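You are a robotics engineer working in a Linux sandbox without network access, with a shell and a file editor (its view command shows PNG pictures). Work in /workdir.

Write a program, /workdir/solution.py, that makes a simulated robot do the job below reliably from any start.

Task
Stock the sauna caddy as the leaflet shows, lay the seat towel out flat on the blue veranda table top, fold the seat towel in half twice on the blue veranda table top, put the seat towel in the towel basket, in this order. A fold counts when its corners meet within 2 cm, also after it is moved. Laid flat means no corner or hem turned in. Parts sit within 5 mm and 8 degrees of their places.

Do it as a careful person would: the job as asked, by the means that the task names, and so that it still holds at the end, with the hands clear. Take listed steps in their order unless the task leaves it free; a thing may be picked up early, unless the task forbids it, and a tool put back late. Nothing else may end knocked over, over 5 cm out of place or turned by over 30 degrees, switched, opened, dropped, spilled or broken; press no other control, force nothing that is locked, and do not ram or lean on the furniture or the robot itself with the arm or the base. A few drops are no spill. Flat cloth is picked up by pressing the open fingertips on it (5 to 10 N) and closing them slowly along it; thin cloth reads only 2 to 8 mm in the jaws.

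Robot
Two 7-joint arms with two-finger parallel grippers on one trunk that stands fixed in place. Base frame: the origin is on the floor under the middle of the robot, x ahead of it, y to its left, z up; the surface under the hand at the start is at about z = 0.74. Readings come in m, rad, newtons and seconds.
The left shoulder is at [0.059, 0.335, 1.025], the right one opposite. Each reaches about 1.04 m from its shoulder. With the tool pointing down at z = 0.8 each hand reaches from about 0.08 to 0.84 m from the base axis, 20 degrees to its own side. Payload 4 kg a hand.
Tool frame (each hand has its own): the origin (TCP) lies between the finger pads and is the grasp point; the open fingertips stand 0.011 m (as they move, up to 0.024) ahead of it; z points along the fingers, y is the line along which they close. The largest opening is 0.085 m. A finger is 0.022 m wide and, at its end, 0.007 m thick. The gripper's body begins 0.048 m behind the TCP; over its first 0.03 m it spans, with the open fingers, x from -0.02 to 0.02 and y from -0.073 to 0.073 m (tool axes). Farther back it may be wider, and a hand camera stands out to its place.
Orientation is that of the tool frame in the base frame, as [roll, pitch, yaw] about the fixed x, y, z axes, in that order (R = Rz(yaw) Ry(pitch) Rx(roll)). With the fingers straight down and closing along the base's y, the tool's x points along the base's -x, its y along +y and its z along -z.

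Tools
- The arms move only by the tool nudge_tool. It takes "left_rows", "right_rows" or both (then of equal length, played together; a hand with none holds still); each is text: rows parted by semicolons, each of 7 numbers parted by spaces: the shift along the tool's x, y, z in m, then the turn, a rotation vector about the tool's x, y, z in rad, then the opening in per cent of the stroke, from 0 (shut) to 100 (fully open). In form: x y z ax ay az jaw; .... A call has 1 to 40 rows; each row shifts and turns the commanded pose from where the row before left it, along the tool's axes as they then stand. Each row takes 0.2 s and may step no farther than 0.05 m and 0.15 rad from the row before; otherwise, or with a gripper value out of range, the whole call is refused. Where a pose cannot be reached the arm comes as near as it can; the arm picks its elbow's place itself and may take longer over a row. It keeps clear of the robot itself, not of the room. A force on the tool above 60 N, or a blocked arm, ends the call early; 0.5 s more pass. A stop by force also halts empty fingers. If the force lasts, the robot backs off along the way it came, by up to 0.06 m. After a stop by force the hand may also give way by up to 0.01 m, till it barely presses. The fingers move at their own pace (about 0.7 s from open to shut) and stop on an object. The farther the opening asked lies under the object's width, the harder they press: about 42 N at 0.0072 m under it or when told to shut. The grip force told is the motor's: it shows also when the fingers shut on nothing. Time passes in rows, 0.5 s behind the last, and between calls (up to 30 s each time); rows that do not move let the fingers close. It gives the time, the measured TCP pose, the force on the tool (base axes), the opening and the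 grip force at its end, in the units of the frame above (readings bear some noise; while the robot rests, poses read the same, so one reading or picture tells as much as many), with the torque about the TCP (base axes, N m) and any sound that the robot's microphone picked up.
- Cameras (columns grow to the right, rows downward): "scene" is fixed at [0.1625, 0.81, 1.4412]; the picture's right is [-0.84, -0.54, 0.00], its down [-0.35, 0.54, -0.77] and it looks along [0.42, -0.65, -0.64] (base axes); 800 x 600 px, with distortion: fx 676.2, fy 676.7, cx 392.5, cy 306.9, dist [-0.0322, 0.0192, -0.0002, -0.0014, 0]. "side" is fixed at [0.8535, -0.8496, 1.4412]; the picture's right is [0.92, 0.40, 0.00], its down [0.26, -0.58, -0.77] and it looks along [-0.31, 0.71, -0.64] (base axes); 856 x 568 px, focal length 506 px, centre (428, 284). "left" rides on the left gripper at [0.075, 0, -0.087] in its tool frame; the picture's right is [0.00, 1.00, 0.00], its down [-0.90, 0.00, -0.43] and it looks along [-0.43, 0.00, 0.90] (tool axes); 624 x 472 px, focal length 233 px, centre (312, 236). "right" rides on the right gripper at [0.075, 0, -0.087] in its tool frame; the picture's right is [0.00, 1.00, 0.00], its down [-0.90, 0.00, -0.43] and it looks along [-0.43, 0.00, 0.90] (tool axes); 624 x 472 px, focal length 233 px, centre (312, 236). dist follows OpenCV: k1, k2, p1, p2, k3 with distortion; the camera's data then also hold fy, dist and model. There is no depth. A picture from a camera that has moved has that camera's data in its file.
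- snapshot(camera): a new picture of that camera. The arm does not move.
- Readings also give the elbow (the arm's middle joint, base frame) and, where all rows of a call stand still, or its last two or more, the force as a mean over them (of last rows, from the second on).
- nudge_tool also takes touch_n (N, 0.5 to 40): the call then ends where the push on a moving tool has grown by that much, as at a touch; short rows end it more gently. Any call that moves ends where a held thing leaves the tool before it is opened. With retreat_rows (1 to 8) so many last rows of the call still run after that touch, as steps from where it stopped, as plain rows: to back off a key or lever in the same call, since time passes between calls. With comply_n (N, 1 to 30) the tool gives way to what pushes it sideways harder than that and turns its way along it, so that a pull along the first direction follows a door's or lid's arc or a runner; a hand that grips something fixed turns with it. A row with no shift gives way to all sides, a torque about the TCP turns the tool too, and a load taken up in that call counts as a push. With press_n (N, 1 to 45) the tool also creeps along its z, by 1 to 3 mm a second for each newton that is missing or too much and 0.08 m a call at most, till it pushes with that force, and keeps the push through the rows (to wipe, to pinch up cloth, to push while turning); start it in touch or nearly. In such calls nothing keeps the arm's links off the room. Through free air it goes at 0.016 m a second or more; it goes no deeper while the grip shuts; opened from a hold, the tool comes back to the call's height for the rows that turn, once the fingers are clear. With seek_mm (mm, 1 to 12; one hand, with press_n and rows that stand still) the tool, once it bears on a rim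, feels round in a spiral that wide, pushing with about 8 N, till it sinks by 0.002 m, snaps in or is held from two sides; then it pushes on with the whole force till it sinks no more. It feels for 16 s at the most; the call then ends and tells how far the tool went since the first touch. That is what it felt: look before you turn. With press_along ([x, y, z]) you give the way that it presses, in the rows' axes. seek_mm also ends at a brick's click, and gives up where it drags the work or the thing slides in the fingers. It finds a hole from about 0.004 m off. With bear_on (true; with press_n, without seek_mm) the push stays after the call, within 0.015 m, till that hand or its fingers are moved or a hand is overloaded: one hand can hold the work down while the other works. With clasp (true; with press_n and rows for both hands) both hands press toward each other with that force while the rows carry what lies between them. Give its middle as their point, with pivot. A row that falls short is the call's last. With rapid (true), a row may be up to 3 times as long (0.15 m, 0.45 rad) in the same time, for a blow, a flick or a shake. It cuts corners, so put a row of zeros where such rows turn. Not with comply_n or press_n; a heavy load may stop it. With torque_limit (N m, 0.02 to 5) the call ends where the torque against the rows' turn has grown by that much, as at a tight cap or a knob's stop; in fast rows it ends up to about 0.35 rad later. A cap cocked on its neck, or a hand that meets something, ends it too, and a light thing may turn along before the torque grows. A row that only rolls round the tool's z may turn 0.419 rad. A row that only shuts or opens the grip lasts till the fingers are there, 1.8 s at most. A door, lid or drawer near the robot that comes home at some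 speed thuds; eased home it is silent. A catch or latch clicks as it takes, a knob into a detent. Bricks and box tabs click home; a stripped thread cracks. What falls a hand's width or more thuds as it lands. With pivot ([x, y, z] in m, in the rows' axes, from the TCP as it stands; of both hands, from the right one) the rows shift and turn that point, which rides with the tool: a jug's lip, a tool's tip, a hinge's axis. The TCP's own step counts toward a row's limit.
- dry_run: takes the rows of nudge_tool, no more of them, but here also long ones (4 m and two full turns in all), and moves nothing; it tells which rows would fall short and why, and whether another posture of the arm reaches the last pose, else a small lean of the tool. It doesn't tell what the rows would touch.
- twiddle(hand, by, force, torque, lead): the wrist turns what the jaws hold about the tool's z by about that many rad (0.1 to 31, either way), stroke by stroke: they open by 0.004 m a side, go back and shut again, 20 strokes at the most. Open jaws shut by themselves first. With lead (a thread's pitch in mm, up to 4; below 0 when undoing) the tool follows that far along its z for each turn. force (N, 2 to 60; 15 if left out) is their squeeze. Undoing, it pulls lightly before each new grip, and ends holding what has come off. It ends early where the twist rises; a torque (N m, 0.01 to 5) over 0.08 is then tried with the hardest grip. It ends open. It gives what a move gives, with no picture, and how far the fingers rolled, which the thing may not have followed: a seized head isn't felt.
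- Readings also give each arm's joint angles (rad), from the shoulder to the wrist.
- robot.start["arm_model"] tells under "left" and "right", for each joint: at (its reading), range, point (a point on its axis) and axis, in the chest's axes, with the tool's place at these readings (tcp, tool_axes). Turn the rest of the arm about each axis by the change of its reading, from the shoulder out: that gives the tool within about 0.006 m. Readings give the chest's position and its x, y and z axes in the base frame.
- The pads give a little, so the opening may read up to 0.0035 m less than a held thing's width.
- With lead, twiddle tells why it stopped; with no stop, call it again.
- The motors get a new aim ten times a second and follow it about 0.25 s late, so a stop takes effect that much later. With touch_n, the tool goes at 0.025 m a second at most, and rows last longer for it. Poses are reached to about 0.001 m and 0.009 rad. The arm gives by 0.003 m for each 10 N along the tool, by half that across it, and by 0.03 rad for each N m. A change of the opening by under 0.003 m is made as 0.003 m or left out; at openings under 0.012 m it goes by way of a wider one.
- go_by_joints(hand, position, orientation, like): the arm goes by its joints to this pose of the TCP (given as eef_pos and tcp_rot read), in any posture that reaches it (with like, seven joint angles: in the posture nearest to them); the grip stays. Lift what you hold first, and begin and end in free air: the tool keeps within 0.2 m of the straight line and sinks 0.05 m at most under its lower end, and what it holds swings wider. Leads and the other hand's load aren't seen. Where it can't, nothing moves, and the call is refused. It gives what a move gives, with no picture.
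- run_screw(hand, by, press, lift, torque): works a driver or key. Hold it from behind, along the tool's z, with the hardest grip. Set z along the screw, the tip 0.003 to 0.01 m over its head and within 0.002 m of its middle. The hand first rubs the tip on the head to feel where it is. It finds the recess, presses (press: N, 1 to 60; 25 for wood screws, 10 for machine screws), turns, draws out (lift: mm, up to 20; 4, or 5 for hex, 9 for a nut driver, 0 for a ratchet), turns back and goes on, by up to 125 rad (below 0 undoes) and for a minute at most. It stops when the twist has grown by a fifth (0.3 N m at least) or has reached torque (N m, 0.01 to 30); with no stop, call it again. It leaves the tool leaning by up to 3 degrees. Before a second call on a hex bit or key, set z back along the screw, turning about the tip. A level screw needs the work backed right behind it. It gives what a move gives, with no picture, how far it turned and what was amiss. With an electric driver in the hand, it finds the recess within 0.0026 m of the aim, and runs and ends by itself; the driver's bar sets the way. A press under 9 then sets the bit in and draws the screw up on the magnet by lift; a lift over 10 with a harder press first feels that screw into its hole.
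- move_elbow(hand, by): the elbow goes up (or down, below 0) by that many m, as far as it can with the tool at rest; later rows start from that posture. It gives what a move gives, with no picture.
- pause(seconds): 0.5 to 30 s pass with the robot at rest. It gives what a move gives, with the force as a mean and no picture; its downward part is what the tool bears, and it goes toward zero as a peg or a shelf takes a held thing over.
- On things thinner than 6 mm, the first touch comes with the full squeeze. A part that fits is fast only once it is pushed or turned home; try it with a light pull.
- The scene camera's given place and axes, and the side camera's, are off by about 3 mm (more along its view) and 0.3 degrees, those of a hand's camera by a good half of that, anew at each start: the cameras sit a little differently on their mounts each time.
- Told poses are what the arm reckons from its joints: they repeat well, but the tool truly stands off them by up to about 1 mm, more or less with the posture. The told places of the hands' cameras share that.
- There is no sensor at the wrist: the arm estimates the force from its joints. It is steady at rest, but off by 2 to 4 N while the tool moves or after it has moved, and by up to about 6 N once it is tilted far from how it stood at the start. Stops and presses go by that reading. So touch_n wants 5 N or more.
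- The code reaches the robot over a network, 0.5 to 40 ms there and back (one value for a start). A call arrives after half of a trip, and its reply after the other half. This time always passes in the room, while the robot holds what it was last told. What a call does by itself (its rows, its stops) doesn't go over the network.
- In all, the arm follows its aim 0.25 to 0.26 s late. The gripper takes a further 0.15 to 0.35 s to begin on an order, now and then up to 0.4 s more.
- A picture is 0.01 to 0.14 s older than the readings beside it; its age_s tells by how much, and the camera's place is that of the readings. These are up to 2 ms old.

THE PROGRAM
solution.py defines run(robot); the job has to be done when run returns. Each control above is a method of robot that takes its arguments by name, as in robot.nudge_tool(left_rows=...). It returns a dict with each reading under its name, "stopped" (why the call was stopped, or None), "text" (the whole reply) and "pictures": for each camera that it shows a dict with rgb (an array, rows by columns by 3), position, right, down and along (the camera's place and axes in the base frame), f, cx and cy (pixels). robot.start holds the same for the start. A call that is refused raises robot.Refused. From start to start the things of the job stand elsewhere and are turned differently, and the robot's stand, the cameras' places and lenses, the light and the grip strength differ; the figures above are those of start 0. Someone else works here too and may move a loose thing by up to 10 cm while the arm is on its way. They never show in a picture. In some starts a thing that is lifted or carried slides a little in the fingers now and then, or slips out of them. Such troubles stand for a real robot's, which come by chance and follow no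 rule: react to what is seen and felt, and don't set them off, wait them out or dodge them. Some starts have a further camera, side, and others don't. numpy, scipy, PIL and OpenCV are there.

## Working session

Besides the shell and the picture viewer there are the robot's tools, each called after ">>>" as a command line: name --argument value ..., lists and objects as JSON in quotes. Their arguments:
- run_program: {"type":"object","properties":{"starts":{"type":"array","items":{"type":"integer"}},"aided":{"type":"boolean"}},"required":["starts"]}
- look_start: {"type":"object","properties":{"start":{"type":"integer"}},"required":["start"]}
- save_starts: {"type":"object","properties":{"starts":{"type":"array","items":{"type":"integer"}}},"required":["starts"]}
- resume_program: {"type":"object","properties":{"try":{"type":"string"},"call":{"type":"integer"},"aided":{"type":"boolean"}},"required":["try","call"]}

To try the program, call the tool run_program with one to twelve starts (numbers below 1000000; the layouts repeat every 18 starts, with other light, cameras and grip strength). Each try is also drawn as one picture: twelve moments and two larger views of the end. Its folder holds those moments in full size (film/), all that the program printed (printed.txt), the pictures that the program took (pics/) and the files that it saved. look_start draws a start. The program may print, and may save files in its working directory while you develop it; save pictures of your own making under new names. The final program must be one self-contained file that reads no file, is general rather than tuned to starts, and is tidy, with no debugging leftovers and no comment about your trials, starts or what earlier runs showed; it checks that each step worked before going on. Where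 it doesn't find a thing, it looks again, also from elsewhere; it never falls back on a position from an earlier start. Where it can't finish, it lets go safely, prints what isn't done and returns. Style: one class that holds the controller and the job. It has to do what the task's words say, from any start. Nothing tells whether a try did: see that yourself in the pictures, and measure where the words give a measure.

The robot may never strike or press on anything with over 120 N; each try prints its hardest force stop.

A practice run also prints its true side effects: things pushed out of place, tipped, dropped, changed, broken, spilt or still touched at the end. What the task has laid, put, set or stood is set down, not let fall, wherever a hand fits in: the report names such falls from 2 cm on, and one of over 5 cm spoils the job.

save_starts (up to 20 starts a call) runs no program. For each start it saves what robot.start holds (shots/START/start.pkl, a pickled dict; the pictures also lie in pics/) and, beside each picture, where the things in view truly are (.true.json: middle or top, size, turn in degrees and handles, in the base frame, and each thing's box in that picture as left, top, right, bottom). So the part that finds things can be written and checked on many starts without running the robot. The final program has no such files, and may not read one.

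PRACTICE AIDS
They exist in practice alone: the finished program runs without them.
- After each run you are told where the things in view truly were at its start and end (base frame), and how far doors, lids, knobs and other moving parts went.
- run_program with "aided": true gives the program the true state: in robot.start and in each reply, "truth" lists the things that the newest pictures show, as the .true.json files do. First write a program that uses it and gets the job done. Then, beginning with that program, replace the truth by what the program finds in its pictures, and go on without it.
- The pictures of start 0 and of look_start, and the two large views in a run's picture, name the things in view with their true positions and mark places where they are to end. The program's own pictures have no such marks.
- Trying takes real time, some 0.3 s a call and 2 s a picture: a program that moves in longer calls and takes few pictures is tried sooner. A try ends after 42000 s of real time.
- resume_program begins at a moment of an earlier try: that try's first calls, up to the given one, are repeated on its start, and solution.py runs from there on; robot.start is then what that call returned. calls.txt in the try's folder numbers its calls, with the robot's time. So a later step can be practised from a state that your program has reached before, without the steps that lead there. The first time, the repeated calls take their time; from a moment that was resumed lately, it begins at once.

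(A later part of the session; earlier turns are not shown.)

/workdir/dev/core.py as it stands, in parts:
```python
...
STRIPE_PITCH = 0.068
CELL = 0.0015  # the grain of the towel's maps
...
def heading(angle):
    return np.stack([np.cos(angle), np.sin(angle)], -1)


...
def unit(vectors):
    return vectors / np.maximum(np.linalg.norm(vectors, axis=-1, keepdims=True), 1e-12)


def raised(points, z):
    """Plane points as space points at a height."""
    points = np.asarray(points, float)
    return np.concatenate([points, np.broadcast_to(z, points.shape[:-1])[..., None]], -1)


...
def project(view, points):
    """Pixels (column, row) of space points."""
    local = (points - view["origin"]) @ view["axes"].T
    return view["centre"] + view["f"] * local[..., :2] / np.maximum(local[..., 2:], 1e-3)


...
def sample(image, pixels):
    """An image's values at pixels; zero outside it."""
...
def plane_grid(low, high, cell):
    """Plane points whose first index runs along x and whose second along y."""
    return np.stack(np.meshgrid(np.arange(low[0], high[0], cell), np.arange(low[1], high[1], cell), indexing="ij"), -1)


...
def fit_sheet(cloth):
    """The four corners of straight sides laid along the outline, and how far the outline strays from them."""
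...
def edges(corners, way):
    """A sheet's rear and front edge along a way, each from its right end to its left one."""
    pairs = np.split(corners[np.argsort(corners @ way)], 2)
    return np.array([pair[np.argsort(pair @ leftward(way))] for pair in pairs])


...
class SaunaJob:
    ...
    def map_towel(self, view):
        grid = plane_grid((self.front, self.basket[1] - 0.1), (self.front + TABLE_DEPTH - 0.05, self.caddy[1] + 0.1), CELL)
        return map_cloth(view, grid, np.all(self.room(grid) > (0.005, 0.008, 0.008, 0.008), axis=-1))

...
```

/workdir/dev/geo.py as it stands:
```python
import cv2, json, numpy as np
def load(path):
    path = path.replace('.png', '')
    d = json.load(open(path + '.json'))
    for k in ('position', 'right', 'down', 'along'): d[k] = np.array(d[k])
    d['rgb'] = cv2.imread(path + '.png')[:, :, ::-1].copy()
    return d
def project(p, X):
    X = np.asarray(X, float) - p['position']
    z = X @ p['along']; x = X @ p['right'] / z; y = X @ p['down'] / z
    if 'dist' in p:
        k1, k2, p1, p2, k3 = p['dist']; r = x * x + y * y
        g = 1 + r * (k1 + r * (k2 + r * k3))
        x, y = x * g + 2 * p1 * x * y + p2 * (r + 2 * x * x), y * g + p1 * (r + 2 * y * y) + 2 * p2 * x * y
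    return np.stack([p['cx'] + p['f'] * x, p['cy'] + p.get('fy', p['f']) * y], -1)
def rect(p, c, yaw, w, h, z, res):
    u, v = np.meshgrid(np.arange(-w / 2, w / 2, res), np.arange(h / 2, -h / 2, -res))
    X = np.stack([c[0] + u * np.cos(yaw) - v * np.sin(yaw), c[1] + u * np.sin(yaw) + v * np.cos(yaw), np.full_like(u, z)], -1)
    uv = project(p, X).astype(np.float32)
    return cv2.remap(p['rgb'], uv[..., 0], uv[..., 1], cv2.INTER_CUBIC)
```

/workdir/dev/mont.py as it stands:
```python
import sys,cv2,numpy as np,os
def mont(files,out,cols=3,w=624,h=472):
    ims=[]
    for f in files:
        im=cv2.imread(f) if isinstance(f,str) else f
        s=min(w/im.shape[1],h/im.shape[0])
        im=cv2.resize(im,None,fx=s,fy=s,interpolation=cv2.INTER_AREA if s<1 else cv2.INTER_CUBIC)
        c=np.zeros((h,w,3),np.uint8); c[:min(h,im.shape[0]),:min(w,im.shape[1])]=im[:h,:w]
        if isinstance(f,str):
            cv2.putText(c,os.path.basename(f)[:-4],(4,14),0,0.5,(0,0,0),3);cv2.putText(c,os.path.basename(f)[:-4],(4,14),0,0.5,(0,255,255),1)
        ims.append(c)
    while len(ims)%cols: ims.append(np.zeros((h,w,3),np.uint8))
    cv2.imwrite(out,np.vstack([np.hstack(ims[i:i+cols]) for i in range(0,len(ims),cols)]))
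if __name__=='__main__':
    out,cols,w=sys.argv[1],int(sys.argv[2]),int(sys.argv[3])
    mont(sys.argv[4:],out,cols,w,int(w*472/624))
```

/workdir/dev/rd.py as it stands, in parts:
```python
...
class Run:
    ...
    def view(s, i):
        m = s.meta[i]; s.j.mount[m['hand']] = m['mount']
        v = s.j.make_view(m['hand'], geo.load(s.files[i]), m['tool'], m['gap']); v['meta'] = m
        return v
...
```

```bash
cd /workdir/dev; sed -n 385,735p core.py
```

```text
    corners = np.array([(-0.5, -0.5, 1), (0.5, -0.5, 1), (0.5, 0.5, 1), (-0.5, 0.5, 1)]) * BASKET + TABLE * UP
    return fit_outline(views, lambda soft: soft[..., 0] - 0.5 * soft[..., 2], corners, low, high)


def warmth(view, grid, z=TABLE + 0.003):
    """For the points of a level grid: log(red / blue), log(red / green), red, and whether they are in view."""
    pixels = project(view, raised(grid, z))
    red, green, blue = np.moveaxis(np.log(sample(view["rgb"], pixels) + 0.02), -1, 0)
    return cv2.GaussianBlur(red - blue, (0, 0), 0.8), red - green, np.exp(red), sample(view["free"], pixels) > 0.5


def table_front(view):
    """The x of the table's front edge, or None if too little of it shows."""
    grid = plane_grid((0.1, -0.4), (0.7, 0.4), 0.003)
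    warm, _, _, shown = warmth(view, grid)
    blue = cv2.morphologyEx(np.uint8(shown & (warm < np.percentile(warm[shown], 8) + 0.3)), cv2.MORPH_OPEN, np.ones((9, 9)))
    first = blue.argmax(0)
    edge = grid[first[(first > 3) & shown[first - 3, np.arange(len(first))]], 0, 0]
    return np.percentile(edge, 30) if len(edge) > 40 else None


def map_cloth(view, grid, clear):
    """The largest red-striped thing that lies on the clear part of the blue table, or None."""
    warm, redness, light, shown = warmth(view, grid)
    clear = clear & shown
    table = np.percentile(warm[clear], 20) if clear.any() else 0.0
    other = clear & (warm > table + 0.35)
    if other.sum() < 3000:
        return None
    lit = light > 0.38 * np.percentile(light[other], 95)  # the table is warm too where it lies in deep shadow
    mask = np.uint8(clear & lit & (warm > 0.4 * table + 0.6 * np.median(warm[other & lit])))
    mask = cv2.morphologyEx(cv2.morphologyEx(mask, cv2.MORPH_CLOSE, np.ones((3, 3))), cv2.MORPH_OPEN, np.ones((2, 2)))
    stripes = redness > np.median(redness[other & lit]) + 0.35
    contours = cv2.findContours(mask, cv2.RETR_EXTERNAL, cv2.CHAIN_APPROX_NONE)[0]
    for contour in sorted(contours, key=cv2.contourArea, reverse=True)[:3]:
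        mask = cv2.drawContours(np.zeros_like(mask), [contour], 0, 1, cv2.FILLED)
        if np.sum(mask & stripes) > 100:
            return Cloth(grid[0, 0] + contour[:, 0, ::-1] * CELL, mask.sum() * CELL ** 2, grid[0, 0],
                         np.float32(mask & stripes), np.any(cv2.dilate(mask, np.ones((7, 7))) & ~shown))
    return None


def spaced(outline, step):
    """A closed outline's points at equal steps."""
    closed = np.vstack([outline, outline[:1]])
    way = np.r_[0, np.cumsum(np.linalg.norm(np.diff(closed, axis=0), axis=1))]
    ticks = np.arange(0, way[-1], step)
    return np.stack([np.interp(ticks, way, column) for column in closed.T], -1)


def vertices(outline, play):
    """The corners of the polygon that follows an outline within some play."""
    return cv2.approxPolyDP(np.float32(outline), play, True)[:, 0].astype(float)


def leftward(vector):
    return unit(vector)[..., ::-1] * [-1, 1]


def red_along(cloth, line, depths):
    """For points along a polyline with the cloth on its left: whether red lies at any of some depths inside."""
    length = np.linalg.norm(np.diff(line, axis=0), axis=1).sum()
    probes = spaced(line, 0.002)[:int(length / 0.002) + 1, None] + np.array(depths)[:, None] * leftward(line[-1] - line[0])
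    return sample(cloth.red, ((probes - cloth.origin) / CELL)[..., ::-1]).max(1) > 0.5


def leg(cloth, point, reach):
    """The way from a point of the outline to the one that lies a reach farther along it (or back, below 0)."""
    onward = np.roll(cloth.outline, -np.linalg.norm(cloth.outline - point, axis=1).argmin(), 0)[::int(np.sign(reach))]
    return onward[np.argmax(np.linalg.norm(onward - point, axis=1) > abs(reach))] - point


def bluntness(cloth, point, reaches):
    """How far the outline is from a square corner with straight legs at a point (rad)."""
    ahead, behind = (np.array([bearing(leg(cloth, point, way * reach)) for reach in reaches]) for way in (1, -1))
    return np.abs(wrap(behind[:, None] - ahead - np.pi / 2)).max()


def find_hems(cloth):
    """Stretches of the outline that look like hems; the stripes run along the short hems and across the long ones."""
    corners = vertices(cloth.outline, 0.003)
    blunt = np.array([min(bluntness(cloth, corner, (0.025, 0.06)), 1.0) for corner in corners])
    hems = []
    for first in range(len(corners)):
        for count in range(2, min(len(corners), 10) + 1):
            chosen = (first + np.arange(count)) % len(corners)
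            line = corners[chosen]
            chord = np.linalg.norm(line[-1] - line[0])
            if not 0.235 < chord < TOWEL[0] + 0.025 or np.any(unit(np.diff(line, axis=0)) @ unit(line[-1] - line[0]) < 0.7):
                continue
            flaws = 0.15 * blunt[chosen[[0, -1]]].sum() + 2 * np.abs((line - line[0]) @ leftward(line[-1] - line[0])).max()
            lined = red_along(cloth, line, np.arange(0.001, 0.022, 0.002)).mean()
            crossings = 0.002 * np.diff(np.flatnonzero(np.diff(np.int8(red_along(cloth, line, (0.012, 0.014)))) > 0))
            if lined > 0.8 and chord < TOWEL[1] + 0.025:
                hems.append(Hem(line, TOWEL[0], chord / TOWEL[1] - flaws - (1 - lined)))
            elif chord > 0.8 * TOWEL[0] and np.sum(np.abs(crossings - STRIPE_PITCH) < 0.007) >= 4:
                hems.append(Hem(line, TOWEL[1], chord / TOWEL[0] - flaws))
    return hems


def find_corners(cloth):
    """Places where the outline shows one of the towel's own corners, and the way from each into the cloth."""
    found = []
    for point in vertices(cloth.outline, 0.003):
        ahead, behind = leg(cloth, point, 0.035), leg(cloth, point, -0.035)
        lined = [red_along(cloth, point + np.array(line), np.arange(0.001, 0.022, 0.002)).mean()
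                 for line in ((0.15 * ahead, ahead), (behind, 0.15 * behind))]
        if bluntness(cloth, point, (0.018, 0.035)) < 0.45 and max(lined) > 0.85 and min(lined) < 0.7:
            found.append((point, unit(unit(ahead) + unit(behind))))
    return found


def find_tip(cloth, direction):
    """The outline's farthest point in a direction, and the way from there into the cloth."""
    tip = cloth.outline[np.argmax(cloth.outline @ direction)]
    ahead, behind = bearing(leg(cloth, tip, 0.035)), bearing(leg(cloth, tip, -0.035))
    return tip, heading(ahead + (behind - ahead) % (2 * np.pi) / 2)


def fit_sheet(cloth):
    """The four corners of straight sides laid along the outline, and how far the outline strays from them."""
    points = spaced(cloth.outline, 0.003)
    corners = cv2.boxPoints(cv2.minAreaRect(np.float32(points))).astype(float)
    for _ in range(3):
        normals = leftward(np.roll(corners, -1, 0) - corners)
        nearest = np.abs(np.sum((points[:, None] - corners) * normals, axis=-1)).argmin(1)
        if np.bincount(nearest, minlength=4).min() < 5:
            break
        lines = np.array([cv2.fitLine(np.float32(1000 * points[nearest == side]), cv2.DIST_L1, 0, 0.01, 0.01)[:, 0]
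                          for side in range(4)])
        normals = leftward(lines[:, :2])
        levels = np.sum(normals * lines[:, 2:], axis=1) / 1000
        corners = np.array([np.linalg.lstsq(normals[[side - 1, side]], levels[[side - 1, side]], rcond=None)[0]
                            for side in range(4)])
    strays = np.linalg.norm(spaced(corners, 0.002)[:, None] - points, axis=-1)
    return corners, max(strays.min(0).max(), strays.min(1).max())


def edges(corners, way):
    """A sheet's rear and front edge along a way, each from its right end to its left one."""
    pairs = np.split(corners[np.argsort(corners @ way)], 2)
    return np.array([pair[np.argsort(pair @ leftward(way))] for pair in pairs])


def inset(edge, distance):
    """The point of an edge at a distance from its start, or from its end if the distance is below 0."""
    return edge[int(distance < 0)] + distance * unit(edge[1] - edge[0])


def plan_tow(start, way, end, along, least_x):
    """A bent path that brings a towed sheet from pointing one way to pointing along another: points, and the sheet's turns."""
    shares = np.linspace(0, 1, 25)[:, None]
    best = (np.inf, None)
    for reach, slip in product(np.arange(0.0, 0.35, 0.01), np.arange(0.4, 1.15, 0.1)):
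        points = (1 - shares) ** 2 * start + 2 * shares * (1 - shares) * (end - reach * along @ spin(-slip)) + shares ** 2 * end
        turns = [0.0]
        for step in np.diff(points, axis=0):
            turns.append(turns[-1] + step @ leftward(way @ spin(-turns[-1])) / 0.2)
        miss = wrap(bearing(way) + turns[-1] - bearing(along))
        cost = miss ** 2 + 0.03 * slip ** 2 + 100 * max(0.0, min(least_x, start[0]) - points[:, 0].min()) ** 2
        if cost < best[0]:
            best = cost, (points, turns)
    return best[1]


def hold_between(left, right):
    """The hold whose fingertips are at two points, given as x, y and height over the table."""
    return Hold(*(left + right) / 2, np.pi / 2 + wrap(bearing(left - right) - np.pi / 2), np.linalg.norm(left - right))


def forward(hold):
    return heading(hold.angle - np.pi / 2)


def wrist(pose):
    return pose[:3] - 0.31 * tool_axes(pose)[:, 2]


def forearm(hand, pose):
    """Points along a forearm whose elbow is up."""
    arm = wrist(pose) - SHOULDER[hand]
    span = np.linalg.norm(arm)
    along = min((span ** 2 + UPPER_ARM ** 2 - FOREARM ** 2) / (2 * span), UPPER_ARM)
    elbow = along * unit(arm) + np.sqrt(UPPER_ARM ** 2 - along ** 2) * unit(np.cross(arm, np.cross(UP, arm)))
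    return SHOULDER[hand] + np.linspace(elbow, arm, 20)


def shifted(hold, step, rise=0.0):
    return hold._replace(x=hold.x + step[0], y=hold.y + step[1], lift=hold.lift + rise)


class SaunaJob:
    """The controller of both arms and the job that they do."""

    def __init__(self, robot):
        self.robot = robot
        self.state = robot.start
        self.mount = {hand: np.zeros(6) for hand in SIDE}
        self.goal = {hand: Pose(0, 0, 0, 0.0) for hand in SIDE}
        for hand in SIDE:
            self.resync(hand)
        self.caddy = None
        self.leaflet = None
        self.basket = None
        self.front = None
        self.site = None
        self.hold = None
        self.twist = {}
        self.last_lay = None
        self.stalled = 0
        self.loose = {}
        self.stocked = []

    # ---- arms ----

    def tool(self, hand):
        """The measured place and axes of a tool."""
        return (np.array(self.state[hand + "_eef_pos"]),
                Rotation.from_euler("xyz", self.state[hand + "_tcp_rot"]).as_matrix())

    def width(self, hand):
        return self.state[hand + "_gripper_width"]

    def resync(self, hand):
        """Take the measured pose as the hand's goal."""
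        place, axes = self.tool(hand)
        yaw, pitch, roll = Rotation.from_matrix(axes * [-1, 1, -1]).as_euler("ZYX")
        old = self.goal[hand]
        self.goal[hand] = Pose(*place, old.yaw + wrap(yaw - old.yaw), -pitch, roll, old.gap)

    def move(self, paths, pace=0.045, rest=0, stroking=False, **options):
        """Lead each hand of `paths` through its list of poses. Returns whether they arrived.

        Hands that are stroking go on when the robot stops them because cloth has slid off their fingers."""
        at = {hand: self.tool(hand) for hand in paths}
        rows = [{hand: Pose(*at[hand][0], *self.goal[hand][3:]) for hand in paths}]
        for leg in zip(*paths.values()):
            begin, change = rows[-1], {hand: np.subtract(end, rows[-1][hand]) for hand, end in zip(paths, leg)}
            count = int(np.ceil(max(max(np.linalg.norm(way[:3]) / pace, np.linalg.norm(way[3:6]) / 0.12, 1) for way in change.values())))
            rows += [{hand: Pose(*(begin[hand] + share * change[hand]))._replace(gap=end.gap) for hand, end in zip(paths, leg)}
                     for share in np.arange(1, count + 1) / count]
        self.goal.update(rows[-1])
        rows = rows[1:] + rows[-1:] * rest
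        while rows:
            texts = {hand + "_rows": row_text(at[hand], [row[hand] for row in rows[:40]]) for hand in paths}
            self.state = self.robot.nudge_tool(**texts, **options)
            slid = stroking and re.search(r"row (\d+).*left the tool", self.state["stopped"] or "")
            if slid:
                at, rows = {hand: self.tool(hand) for hand in paths}, rows[max(int(slid[1]) - 1, 1):]
            elif self.state["stopped"] or "out of reach" in self.state["text"]:
                break
            else:
                at, rows = {hand: (pose[:3], tool_axes(pose)) for hand, pose in rows[:40][-1].items()}, rows[40:]
        arrived = not (rows and self.state["stopped"])
        for hand in paths:
            (place, axes), goal = self.tool(hand), self.goal[hand]
            miss = np.linalg.norm(place - goal[:3])
            if self.state["stopped"] or miss > 0.01 or Rotation.from_matrix(axes.T @ tool_axes(goal)).magnitude() > 0.025:
                self.resync(hand)
            arrived = arrived and miss < 0.015
        return arrived

    def go(self, hand, *poses, **options):
        return self.move({hand: poses}, **options)

    def rise(self, hand, z):
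        if self.goal[hand].z < z:
            self.go(hand, self.goal[hand]._replace(z=z))

    def set_gap(self, hand, gap, rest=1):
        """Move only the fingers."""
        self.goal[hand] = self.goal[hand]._replace(gap=gap)
        row = f"0 0 0 0 0 0 {100 * np.clip(gap / STROKE, 0, 1):.1f}"
        self.state = self.robot.nudge_tool(**{hand + "_rows": "; ".join([row] * (1 + rest))})

    def wrist_yaw(self, hand, place, yaw):
        """The turn equal to yaw that the wrist can reach at a place, and how far it is from the wrist's ends."""
        azimuth = bearing(np.subtract(place[:2], SHOULDER[hand][:2]))
        wound = (SIDE[hand] * (yaw - azimuth) + 0.3) % (2 * np.pi) - 0.3
        return azimuth + SIDE[hand] * wound, min(wound - 0.12, 5.45 - wound)

    def spare_reach(self, hand, pose):
        """How far a pose lies inside what the arm's length and the wrist's bend allow."""
        arm = wrist(pose) - SHOULDER[hand]
        span = np.linalg.norm(arm)
        slant = np.arccos(np.clip((span ** 2 + FOREARM ** 2 - UPPER_ARM ** 2) / (2 * span * FOREARM), -1, 1))
        return min(0.728 - span, span - 0.245, 0.2 * (1.95 + slant - np.arccos(arm @ tool_axes(pose)[:, 2] / span)))

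    def park_pose(self, hand):
        return Pose(0.4, 0.3 * SIDE[hand], 1.12, 0.2 * SIDE[hand], gap=self.goal[hand].gap)

    def home(self, hand):
        """Go to the parking place in the usual posture."""
        pose = self.park_pose(hand)
        self.rise(hand, 1.05)
        self.state = self.robot.go_by_joints(hand=hand, position=list(pose[:3]), like=POSTURE,
                                             orientation=Rotation.from_matrix(tool_axes(pose)).as_euler("xyz").tolist())
        self.goal[hand] = pose
        self.resync(hand)

    # ---- pictures ----

    def look(self, hand):
        """A picture from a hand's camera, with its gradients and a mask of what the fingers leave free."""
        picture = self.robot.snapshot(camera=hand)["pictures"][hand]
        return self.make_view(hand, picture, self.tool(hand), self.width(hand))

    def make_view(self, hand, picture, tool, gap):
        rgb = np.asarray(picture["rgb"], np.float32) / 255
        told = np.array(picture["position"]), np.array([picture[key] for key in ("right", "down", "along")])
        view = remounted(dict(hand=hand, rgb=rgb, told=told, f=picture["f"], tool=tool,
                              centre=np.array([picture["cx"], picture["cy"]]) - 0.5), self.mount[hand])
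        soft = view["soft"] = cv2.GaussianBlur(np.sqrt(rgb), (0, 0), 0.7)
        view["gx"], view["gy"] = (cv2.Sobel(soft, cv2.CV_32F, *order) / 8 for order in ((1, 0), (0, 1)))
        logs = np.log(soft ** 2 + 0.02)
        view["tint"] = np.dstack([logs[..., 0] - logs[..., 1], logs[..., 2] - logs[..., 1], logs.max(-1)])
        free = np.ones(rgb.shape[:2], np.float32)
        for box in hand_boxes(gap)[:6]:
            corners = project(view, tool[0] + box_points([box], 1.0) @ tool[1].T)
            cv2.fillConvexPoly(free, cv2.convexHull(corners.astype(np.int32)), 0)
        view["free"] = cv2.erode(free, np.ones((9, 9), np.uint8), borderType=cv2.BORDER_CONSTANT, borderValue=0)
        return view

    # ---- the caddy ----

    def spot_caddy(self, view):
        """The caddy's frame by a match of its light top and dark holes, and how good the match is."""
        cell = 0.004
        grid = plane_grid(view["origin"][:2] - 0.6, view["origin"][:2] + 0.6, cell)
        pixels = project(view, raised(grid, CADDY_TOP))
        red = np.sqrt(cv2.GaussianBlur(view["rgb"][..., 0], (0, 0), 1.0))
        free = sample(view["free"], pixels)
        image = free * sample(red, pixels) + (1 - free) * 0.6
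        patch = plane_grid((-0.184, -0.184), (0.186, 0.186), cell)
        best = (-1.0, None)
        for yaw in np.arange(0, 2 * np.pi, np.pi / 36):
            local = patch @ spin(yaw)
            outside = (np.abs(local) - np.array(CADDY_SIZE) / 2).max(-1)
            wood = outside < 0
            for part in PARTS:
                wood &= np.linalg.norm(local - part.hole, axis=-1) > radius(part) + HOLE_PLAY
            counted = (outside < 0.012).astype(np.float32)
            stencil = counted * (wood - wood.sum() / counted.sum()).astype(np.float32)
            total, squares = (cv2.filter2D(values, -1, counted) for values in (image, image ** 2))
            spread = np.sqrt(np.maximum(squares - total ** 2 / counted.sum(), 0) + 0.002 * counted.sum())
            match = cv2.filter2D(image, -1, stencil) / (spread * np.linalg.norm(stencil))
            peak = np.unravel_index(np.argmax(match), match.shape)
            if match[peak] > best[0]:
                best = match[peak], np.r_[grid[peak], yaw]
        return best[1], best[0]
```

```bash
cd /workdir/dev; cat rd.py ex.py res.py; cat /tmp/face.py; cat hv.py
```

```text
"""reading runs"""
import sys, glob, pickle, os
sys.path.insert(0, '/workdir/dev')
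from core import *
import geo
from mont import mont
np.set_printoptions(suppress=True, linewidth=200, precision=4)
class _R: pass
def job(cls=SaunaJob):
    r = _R(); r.start = pickle.load(open('/workdir/shots/0/start.pkl', 'rb')); return cls(r)
class Run:
    def __init__(s, d, cls=SaunaJob):
        s.d = d if os.path.isdir(d) else glob.glob('/workdir/runs/' + d)[0]
        s.meta = pickle.load(open(s.d + '/views.pkl', 'rb'))
        s.files = [f for f in sorted(glob.glob(s.d + '/pics/*.png'), key=lambda f: int(os.path.basename(f).split('_')[0])) if not os.path.basename(f).startswith('000') and ('left' in f[-10:] or 'right' in f[-10:])]
        s.files = s.files[len(s.files) - len(s.meta):]
        s.j = job(cls)
    def view(s, i):
        m = s.meta[i]; s.j.mount[m['hand']] = m['mount']
        v = s.j.make_view(m['hand'], geo.load(s.files[i]), m['tool'], m['gap']); v['meta'] = m
        return v
    def bgr(s, i):
        im = cv2.imread(s.files[i]); cv2.putText(im, f'v{i}', (4, 460), 0, 0.8, (0, 255, 255), 2); return im
if __name__ == '__main__':
    r = Run(sys.argv[1]); cols = int(sys.argv[2]); w = int(sys.argv[3]); idx = []
    for a in sys.argv[4:]:
        idx += list(range(int(a.split(':')[0]), min(len(r.meta), int(a.split(':')[1])))) if ':' in a else [int(a)]
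    mont([r.bgr(i) for i in idx], '/workdir/v/a.png', cols, w, int(w * 472 / 624))
from res import *
def counter():
    import fcntl
    with open('/workdir/dev/count.txt', 'r+') as f:
        fcntl.flock(f, fcntl.LOCK_EX); k = int(f.read()); f.seek(0); f.truncate(); f.write(str(k + 1)); f.flush()
    return k
def squeeze(j, poses, final, depth=0.0035, drift=(0.0, 0.0), touch=True):
    """press and close to a final gap"""
    closing = {}
    for hand, pose in poses.items():
        if touch: j.go(hand, pose._replace(z=pose.z - 0.008), touch_n=6)
        level = j.tool(hand)[0][2] - depth if touch else pose.z
        gaps = np.linspace(pose.gap, final, 2 + int((pose.gap - final) / 0.0055))
        sag = np.array([tip_reach(g) for g in gaps]); levels = level + 0.85 * np.r_[0, sag[:-1] - sag[0]]
        shut = np.r_[0, pose.gap - gaps[:-1]]
        closing[hand] = [pose._replace(x=pose.x + 0.001 * (k % 2) + drift[0] * d, y=pose.y + drift[1] * d, z=z, gap=gap) for k, (z, gap, d) in enumerate(zip(levels, gaps, shut))]
    j.move(closing, rest=3)
    j.note('squeeze', round(final, 3), [(j.width(h), j.state[h + '_ft_force'][2]) for h in poses])
    return {h: p[-1] for h, p in closing.items()}
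def ease(j, last, top=0.02):
    j.move({h: [p._replace(z=p.z + rise) for rise in np.geomspace(0.0015, top, 9)] for h, p in last.items()}, rest=1)
    j.note('eased', [j.width(h) for h in last])
def pressed(j, poses, final, force=7, drift=0.0):
    """touch, then close under a steady push"""
    for hand, pose in poses.items(): j.go(hand, pose._replace(z=pose.z - 0.008), touch_n=6)
    gap = next(iter(poses.values())).gap
    gaps = np.r_[np.linspace(gap, final, 2 + int((gap - final) / 0.007)), final, final]
    j.state = j.robot.nudge_tool(**{h + '_rows': '; '.join(f'{0.001 * (-1) ** k} 0 0 0 0 0 {100 * g / STROKE:.1f}' for k, g in enumerate(gaps)) for h in poses}, press_n=force)
    j.note('pressed', final, [(j.width(h), j.state[h + '_ft_force'][2]) for h in poses])
    for h in poses: j.resync(h); j.goal[h] = j.goal[h]._replace(gap=final)
    return {h: j.goal[h] for h in poses}
def leaned(j, hold, gap, lean):
    """hands at a hold, leaning toward -y about the fingertips"""
    out = {}
    for h, p in j.hands_at(hold, gap).items():
        q = p._replace(roll=lean * np.sign(np.cos(p.yaw))); shift = tip_reach(gap) * (tool_axes(p)[:, 2] - tool_axes(q)[:, 2])
        out[h] = Pose(*(q[:3] + shift + (gap / 2 + 0.007) * abs(np.sin(lean)) * UP), *q[3:])
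    return out
def along(j, steps, **k):
    P = [leaned(j, *s) for s in steps]; j.hold = steps[-1][0]
    return j.move({h: [p[h] for p in P] for h in SIDE}, **k)
def tilted_at(j, hold, gap, tilt):
    """hands at a hold with the fingers pointing a little along the horizontal vector tilt (its length is the angle)"""
    out = {}
    for h, p in j.hands_at(hold, gap).items():
        a = np.linalg.norm(tilt); axes = Rotation.from_rotvec(np.cross(-UP, raised(tilt, 0.0))).as_matrix() @ tool_axes(p)
        yaw, pitch, roll = Rotation.from_matrix(axes * [-1, 1, -1]).as_euler('ZYX')
        low = lambda A: np.abs(A[2, :2]) @ (0.011, gap / 2 + 0.007)
        shift = tip_reach(gap) * (tool_axes(p)[:, 2] - axes[:, 2]) + (low(axes) - low(tool_axes(p))) * UP
        out[h] = Pose(*(p[:3] + shift), p.yaw + wrap(yaw - p.yaw), -pitch, roll, gap)
    return out
def path(j, steps, **k):
    P = [tilted_at(j, *s) for s in steps]; j.hold = steps[-1][0]
    return j.move({h: [p[h] for p in P] for h in SIDE}, **k)
def spread(c):
    return int(1000 * cdist(c, c).max())
def quarter(j, tag):
    corners = j.lies_as(j.see_towel(j.site, 1.0), np.array(TOWEL) / 2, 0.06, 0.07); j.note('==', tag, spread(j.true_corners(tag))); return corners
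def edge_pinch(j, a, b, inward, d, tilt, inset=0.014, beyond=0.012, depth=0.0035):
    """a: right end, b: left end"""
    way = unit(b - a); gap = d + beyond; mid = (d - beyond) / 2 * inward
    grip = hold_between(*raised([b - inset * way + mid, a + inset * way + mid], 0.0))
    j.note('twist', j.choose_twist([grip], gap), j.twist)
    def pinch(poses, press=True):
        tilted = tilted_at(j, grip, gap, tilt * inward)
        j.move({h: [p._replace(z=p.z + 0.02)] for h, p in tilted.items()}); j.peek('right')
        last = squeeze(j, tilted, d / 2, depth, drift=inward / 2); j.peek('right')
        last = squeeze(j, last, 0.0, drift=inward / 2, touch=False); j.true_corners('p2')
        ease(j, last); j.peek(*SIDE)
        return True
    j.pinch = pinch
    j.pinch_pair(grip, gap)
    j.hold = shifted(j.hold, gap / 2 * inward)
def tip_pose(j, hand, place, lift, yaw, gap, tilt):
    """fingertips' middle over place, lowest point at lift, fingers pointing along the horizontal vector tilt"""
    up = tool_axes(Pose(0, 0, 0, yaw)); axes = Rotation.from_rotvec(np.cross(-UP, raised(np.array(tilt, float), 0.0))).as_matrix() @ up
    y, pitch, roll = Rotation.from_matrix(axes * [-1, 1, -1]).as_euler('ZYX')
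    tips = raised(place, TABLE + lift + np.abs(axes[2, :2]) @ (0.011, gap / 2 + 0.007))
    return Pose(*(tips - tip_reach(gap) * axes[:, 2]), yaw + wrap(y - yaw), -pitch, roll, gap)
def sides(j):
    c = j.lies_as(j.see_towel(j.site, 1.05), (TOWEL[1], TOWEL[0] / 2), 0.03, 0.04); j.true_corners('half')
    return [sorted(side, key=lambda p: p[0]) for side in np.split(c[np.argsort(c[:, 1])], 2)]
def line(ends, depth, lift, inset=0.016):
    way = unit(ends[1] - ends[0]); off = depth * leftward(way)
    return hold_between(*raised([ends[0] + inset * way + off, ends[1] - inset * way + off], lift))
"""set a job up for a resumed try"""
from devjob import *
import re
class R(Dev):
    DEPTH=0.002; INSET=0.012; GAP=0.04; ROUNDS=6; FOLD_GAP=0.04
    def restore(s, run):
        log = open(f'/workdir/runs/{run}/log.txt').read(); f = lambda t: np.array(t.split(), float)
        m = re.findall(r'calibrated \[(.*?)\] \S+ \[(.*?)\]', log)[-1]
        s.caddy = f(m[0]); s.mount['left'] = f(m[1]) / 1000
        s.leaflet = f(re.findall(r'leaflet \[(.*?)\]', log)[-1]); s.basket = f(re.findall(r'basket \[(.*?)\]', log)[-1])
        s.front = float(re.findall(r'front ([\d.]+)', log)[-1]); s.site = f(re.findall(r'site \[(.*?)\]', log)[-1])
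        s.stocked = list(PARTS)
        s.note('calibrated', s.caddy, 1, s.mount['left'] * 1000); s.note('leaflet', s.leaflet); s.note('front', s.front, 'basket', s.basket); s.note('site', s.site); s.note('STOCKED')
        for h in SIDE:
            s.goal[h] = s.goal[h]._replace(yaw=s.wrist_yaw(h, s.goal[h], s.goal[h].yaw)[0])
    def truth(s):
        return (s.things('seat towel') or [None])[0]
    def tell(s, tag):
        t = s.truth()
        if t: s.note('T', tag, 'open', t['lies_open'], 'top', t['top_z'], t['own_corners'])
    def true_corners(s, tag=None):
        s.robot.snapshot(camera='scene')
        c = np.array(s.truth()['own_corners'])
        if tag: s.note('C', tag, np.round((c - (0, 0, 0.741)) * 1000).astype(int).tolist(), s.truth()['top_z'])
        return c
    def peek(s, *hands):
        for h in hands: s.look(h)
    def side(s, place, way=(0.0, 1.0), hand='right', lean=0.55, lift=0.05):
        way = np.array(way); old = s.goal[hand]
        yaw = s.wrist_yaw(hand, place, bearing(way))[0]
        s.go(hand, s.leaning(hand, place, 0.13, yaw, STROKE), s.leaning(hand, place, lift, yaw, STROKE, lean * way), rest=2); s.look(hand)
        s.go(hand, s.leaning(hand, place, 0.13, yaw, STROKE))
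    def scene(s):
        s.robot.snapshot(camera='scene')
def guard(fn, cls=R):
    def run(robot):
        j = cls(robot)
        try: fn(j)
        except Exception: j.note(traceback.format_exc())
        finally: j.save()
    return run
import re,glob,numpy as np
for d in sorted(glob.glob('/workdir/runs/093*')+glob.glob('/workdir/runs/092*')+glob.glob('/workdir/runs/084*')):
    out=[]
    for l in open(d+'/log.txt'):
        if m:=re.search(r'v(\d+) .* T round open (\S+) top \S+ (.*)',l):
            c=np.array(eval(m[3]))*1000
            if float(m[2])>=0.97:
                a,b=c[1]-c[0],c[3]-c[0]; face='A' if a[0]*b[1]-a[1]*b[0]<0 else 'B'
                out.append(f"{face}{'L' if c[0,1]>c[1,1] else 'R'}{np.linalg.norm((c[0]-c[2])[:2])-np.linalg.norm((c[1]-c[3])[:2]):+.0f}")
        elif m:=re.search(r'C (hung|half) (\[\[.*\]\])',l):
            c=np.array(eval(m[2]))
            if np.linalg.norm(c[0]-c[3])<60 and np.linalg.norm(c[0]-c[1])>380:
                u=(c[0]-c[1])[:2]/np.linalg.norm((c[0]-c[1])[:2])
                out.append(f"{m[1]}({(c[0]-c[3])[:2]@u:.0f},{-(c[2]-c[1])[:2]@u:.0f})")
        elif 'STEP second' in l: out.append('2nd')
        elif (m:=re.search(r'\] (shut|chewed) \[\((\S+?),',l)) and any(o=='2nd' for o in out[-4:]): out.append(m[1][0]+str(round(1000*float(m[2]),1)))
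        elif (m:=re.search(r'\] eased \[(\S+?)\]',l)) and any(o=='2nd' for o in out[-5:]): out.append('e'+str(round(1000*float(m[1]),1)))
        elif m:=re.search(r'== quarter (\d+)',l): out.append(f'<{m[1]}>')
    print(d.split('/')[-1],' '.join(out)[:330])
"""offsets (top - bottom) of the corner pairs of logged halves, and the pinch readings that followed"""
import sys, re, glob, numpy as np
for pat in sys.argv[1:]:
  for d in sorted(glob.glob('/workdir/runs/'+pat), key=lambda d:(d[:17],int(d.split('start')[1]))):
    try: L=open(d+'/log.txt').read().split('\n')
    except: continue
    for i,l in enumerate(L):
        if m:=re.search(r'C half (\[\[.*\]\])',l):
            c=np.array(eval(m[1])); out=[]
            for a,b in ((0,3),(1,2)):
                t,u=(a,b) if c[a,2]>c[b,2] else (b,a)
                out.append((c[a,1],f"{'L' if c[a,1]>c[:,1].mean() else 'R'} top{t} dx{c[t,0]-c[u,0]:+3d} dy{c[t,1]-c[u,1]:+3d} z{c[u,2]:2d}/{c[t,2]:2d}"))
            nxt=' '.join(L[i:i+8]); s=re.search(r'shut \[\((\S+?),',nxt); e=re.search(r'eased \[(\S+?)\]',nxt)
            print(d.split('/')[-1], ' | '.join(o[1] for o in sorted(out,reverse=True)), s and s[1], e and e[1])
```

```bash
cd /workdir/dev; python /tmp/face.py | cut -c1-200 | grep half; cat > st.py <<'EOF'
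"""stripe lean on logged halves"""
from rd import *
import re
def lean(cloth, corners):
    near, far = edges(corners, heading(0.0))
    along, across = unit((near + far)[1] - (near + far)[0]), (near - far).mean(0)
    cells = cloth.origin + np.argwhere(cloth.red) * CELL
    u, v = np.linalg.solve(np.array([along, across]).T, (cells - far.mean(0)).T)
    keep = (np.abs(u) < 0.18) & (v > 0.15) & (v < 0.9)
    shifts = np.arange(-0.02, 0.02, 0.0002)
    return shifts[np.argmax(np.abs(np.exp(2j * np.pi * (u[keep] - np.outer(shifts, v[keep])) / STRIPE_PITCH).sum(1)))]
ims=[]
for d in sorted(glob.glob('/workdir/runs/'+sys.argv[1])):
    log=open(d+'/log.txt').read()
    ms=list(re.finditer(r'STEP first.*?v(\d+) t\d+ r\d+\] C half (\[\[.*?\]\])',log,re.S))
    if not ms: continue
    r=Run(d); j=r.j; f=lambda t: np.array(t.split(), float)
    j.caddy=f(re.findall(r'calibrated \[(.*?)\]',log)[-1]); j.leaflet=f(re.findall(r'leaflet \[(.*?)\]', log)[-1]); j.basket=f(re.findall(r'basket \[(.*?)\]', log)[-1]); j.front=float(re.findall(r'front ([\d.]+)', log)[-1])
    for m in ms:
        v=r.view(int(m[1])); cloth=j.map_towel(v); c,_=fit_sheet(cloth); near,far=edges(c,heading(0.0))
        print(d[-7:], 'lean', round(1000*lean(cloth,c),1), 'flare', round(1000*(np.linalg.norm(near[1]-near[0])-np.linalg.norm(far[1]-far[0])),1), m[2])
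        g=plane_grid(c.mean(0)-(0.1,0.24),c.mean(0)+(0.1,0.24),0.001)[:200,:480]
        im=np.uint8(255*sample(v['rgb'],project(v,raised(g,0.744)))[::-1,::-1,::-1]).copy(); cv2.putText(im,d[-2:],(200,100),0,0.8,(255,0,0),2); ims.append(im)
mont(ims,'/workdir/v/a.png',3,576,240)
EOF
python st.py '093*'
```

```text
084_start19 BL+6 BL+7 half(11,6) 2nd s12.3 half(11,7) 2nd s11.2 half(9,7) 2nd s11.2 half(10,7) 2nd s11.2 half(9,7) 2nd s10.9 half(8,7) 2nd s11.2 half(6,7) 2nd s10.9 half(6,7) 2nd s11.2 half(6,7) 2nd s
084_start23 BL+14 half(14,2) 2nd s3.1 e2.7 half(21,2) 2nd s5.4 e2.7 half(22,2) 2nd s3.1 e3.1 <62> s6.5 e6.1
084_start30 BL+17 BL+16 half(20,-1) 2nd s7.3 e6.7 <21> s3.6 e3.6 <25> <55> <41>
084_start31 AR+40 AR+6 AR+29 AR+4 AR+6 half(13,-7) 2nd s10.4 half(14,-5) 2nd s6.5 e6.0 <19> s6.0 e5.7
084_start33 AR+31 AR+54 BR+23 BR+24 AR+19 AR+12 half(8,-7) 2nd s12.5 half(8,-5) 2nd s9.9 half(9,-3) 2nd s10.3
084_start35 BL+1 half(4,-4) 2nd s8.5 e4.9 <15> s6.5 e5.9
092_start11 BL-7 hung(-0,-7) half(-5,1) <18>
093_start36 AL+2 hung(7,2) half(6,0) 2nd s7.1 c8.4 c8.0 c7.6 e7.6 <8>
093_start37 AL+9 BL+3 BL+3 hung(6,4) half(1,6) 2nd s6.1 e2.4 AL+0 AL-2 hung(-1,7) half(4,2) 2nd s6.5 e6.1 s4.8 e4.4 e1.7
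093_start38 BL+31 BL+31 AL+16 AL+9 hung(8,2) half(10,-0) 2nd s4.6 e4.2 <82> s6.8 e4.6
093_start40 AL+17 hung(4,15) half(6,7) 2nd half(6,7) 2nd half(6,7) 2nd half(6,7) 2nd s6.4 s2.4 e2.4 s0.0 e0.0
093_start42 BL+9 hung(7,5) half(6,10) 2nd s8.1 c4.8 e3.6 AL+9 hung(25,-1) hung(10,125) BL+16 hung(11,13)
093_start43 AL+13 AL+13 hung(8,4) half(10,6) 2nd s7.9 c7.6 c8.4 c7.6 e7.2 <19>
093_start46 BL+9 hung(7,-3) half(1,5) 2nd s2.3 e2.3 half(1,5) 2nd s7.9 c6.9 e2.6 half(1,5) 2nd s9.6 c5.6 e2.6 <126> e5.3
093_start48 BL+16 hung(10,10) half(4,7) 2nd s8.2 c3.1 e3.1 half(2,8) 2nd s8.6 c3.1 e3.1 half(2,8) 2nd s6.6 e2.7 <140> s5.9 e3.9
093_start51 AL+62 AL+37 BL+9 hung(7,11) half(3,8) 2nd s6.7 e4.0 <41> s6.4 e4.0 <48> <45>
093_start52 BL+16 hung(15,12) half(1,10) 2nd s3.2 e2.9 half(26,10) 2nd s4.8 e3.2 half(6,10) 2nd s8.1 c3.2 e3.2 <86> e6.0Traceback (most recent call last):
  File "/workdir/dev/st.py", line 20, in <module>
    v=r.view(int(m[1])); cloth=j.map_towel(v); c,_=fit_sheet(cloth); near,far=edges(c,heading(0.0))
  File "/workdir/dev/rd.py", line 20, in view
    v = s.j.make_view(m['hand'], geo.load(s.files[i]), m['tool'], m['gap']); v['meta'] = m
                                          ~~~~~~~^^^
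IndexError: list index out of range
```

View /workdir/v/a.png

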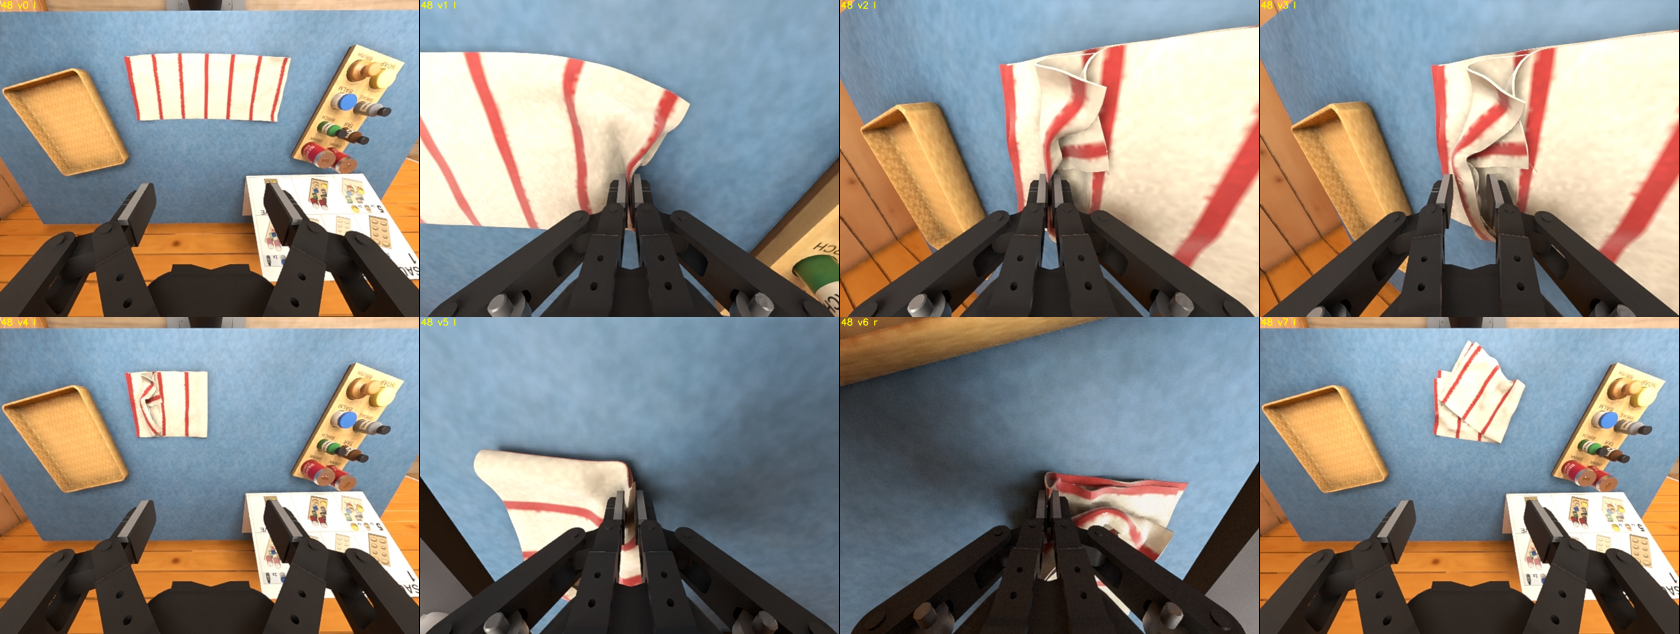

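```bash
cd /workdir/dev; ls ../runs/093_start48/pics | head -3; cat > /tmp/t.py <<'EOF'
import sys; sys.argv=['x','none']
exec(open('/workdir/dev/st.py').read().split('ims=[]')[0])
d='/workdir/runs/094_start48'; log=open(d+'/log.txt').read()
r=Run(d); j=r.j; f=lambda t: np.array(t.split(), float)
j.caddy=f(re.findall(r'calibrated \[(.*?)\]',log)[-1]); j.leaflet=f(re.findall(r'leaflet \[(.*?)\]', log)[-1]); j.basket=f(re.findall(r'basket \[(.*?)\]', log)[-1]); j.front=float(re.findall(r'front ([\d.]+)', log)[-1])
v=r.view(0); cloth=j.map_towel(v); c,_=fit_sheet(cloth); print(lean(cloth,c), c)
g=plane_grid(c.mean(0)-(0.1,0.24),c.mean(0)+(0.1,0.24),0.0005)
cv2.imwrite('/workdir/v/a.png',np.uint8(255*sample(v['rgb'],project(v,raised(g,0.744)))[::-1,::-1,::-1]))
EOF
PYTHONPATH=. python /tmp/t.py; cat devjob.py; grep -n "press-turn\|def.*turn" *.py | head
```

```text
import sys, pickle, time, json, traceback
sys.path.insert(0, '/workdir/dev')
from core import *
import core
np.set_printoptions(suppress=True, linewidth=200, precision=4)
NAMES = {'first can': 'berry cordial can', 'second can': 'berry cordial can', 'green bottle': 'green scent bottle', 'brown bottle': 'brown scent bottle',
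         'grey bottle': 'grey scent bottle', 'balm pot': 'foot balm pot', 'soap': 'round yellow soap', 'brush': 'round bath brush'}

def watchdog(limit):
    """Ends a practice try that takes too long."""
    import threading, os, signal, faulthandler
    def late(*a): raise TimeoutError('watchdog')
    try:
        signal.signal(signal.SIGALRM, late); signal.alarm(int(limit))
    except ValueError:
        pass
    t = threading.Timer(limit + 120, lambda: os._exit(3)); t.daemon = True; t.start()

class Spy:
    """Logs every call of the robot."""
    def __init__(s, robot):
        s._r = robot; s.start = robot.start; s.Refused = robot.Refused; s.n = 0; s.truth = robot.start.get('truth'); s.t = robot.start.get('t', 0)
        s.f = open('log.txt', 'w', buffering=1); s.t0 = time.time()
    def __getattr__(s, name):
        fn = getattr(s._r, name)
        def call(**kw):
            r = fn(**kw); s.n += 1
            if r.get('truth') and (name == 'snapshot' or not s.truth): s.truth = r['truth']
            s.t = r.get('t', s.t)
            if r.get('stopped') and 'as much as was asked' not in r['stopped']: print(f'  [{s.n}] STOP', r['stopped'][:200], file=s.f)
            for l in r['text'].split('\n'):
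                if name != 'dry_run' and any(k in l for k in ('out of reach', 'sound', 'heard', 'thud', 'click')): print(f'  [{s.n}] !!', l[:200], file=s.f)
            return r
        return call

class Dev(SaunaJob):
    LIMIT = 3300
    def __init__(s, robot):
        s.views = []; watchdog(s.LIMIT)
        super().__init__(Spy(robot))
    def note(s, *a):
        print(f'[{s.robot.n} v{len(s.views) - 1} t{s.robot.t:.0f} r{time.time() - s.robot.t0:.0f}]', *a, file=s.robot.f)
    def look(s, hand):
        v = super().look(hand)
        s.views.append(dict(hand=hand, tool=v['tool'], gap=s.width(hand), truth=s.robot.truth, mount=s.mount[hand].copy(), n=s.robot.n, goal=dict(s.goal),
                            tools={h: s.tool(h) for h in SIDE}, by=sys._getframe(1).f_code.co_name))
        v['index'] = len(s.views) - 1; s.save()
        return v
    def save(s):
        pickle.dump(s.views, open('views.pkl', 'wb'))
    def things(s, name):
        return [t for t in s.robot.truth if t['name'] == name] if s.robot.truth else []
core.py:835:    def survey(self, turn):
core.py:869:    def take_stock(self, turn):
core.py:1134:    def turn_up(self, at, floor=LAYER):
core.py:1314:    def open_heap(self, cloth, turn):
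core.py:1446:    def spread(self, cloth, turn, wish):
core_012.py:760:    def survey(self, turn):
core_012.py:794:    def take_stock(self, turn):
core_012.py:1140:    def open_heap(self, cloth, turn):
core_032.py:773:    def survey(self, turn):
core_032.py:807:    def take_stock(self, turn):ls: cannot access '../runs/093_start48/pics': No such file or directory
Traceback (most recent call last):
  File "/tmp/t.py", line 2, in <module>
    exec(open('/workdir/dev/st.py').read().split('ims=[]')[0])
    ~~~~^^^^^^^^^^^^^^^^^^^^^^^^^^^^^^^^^^^^^^^^^^^^^^^^^^^^^^
  File "<string>", line 2, in <module>
  File "/workdir/dev/rd.py", line 4, in <module>
    from core import *
  File "/workdir/dev/core.py", line 6, in <module>
    import cv2
ModuleNotFoundError: No module named 'cv2'
```

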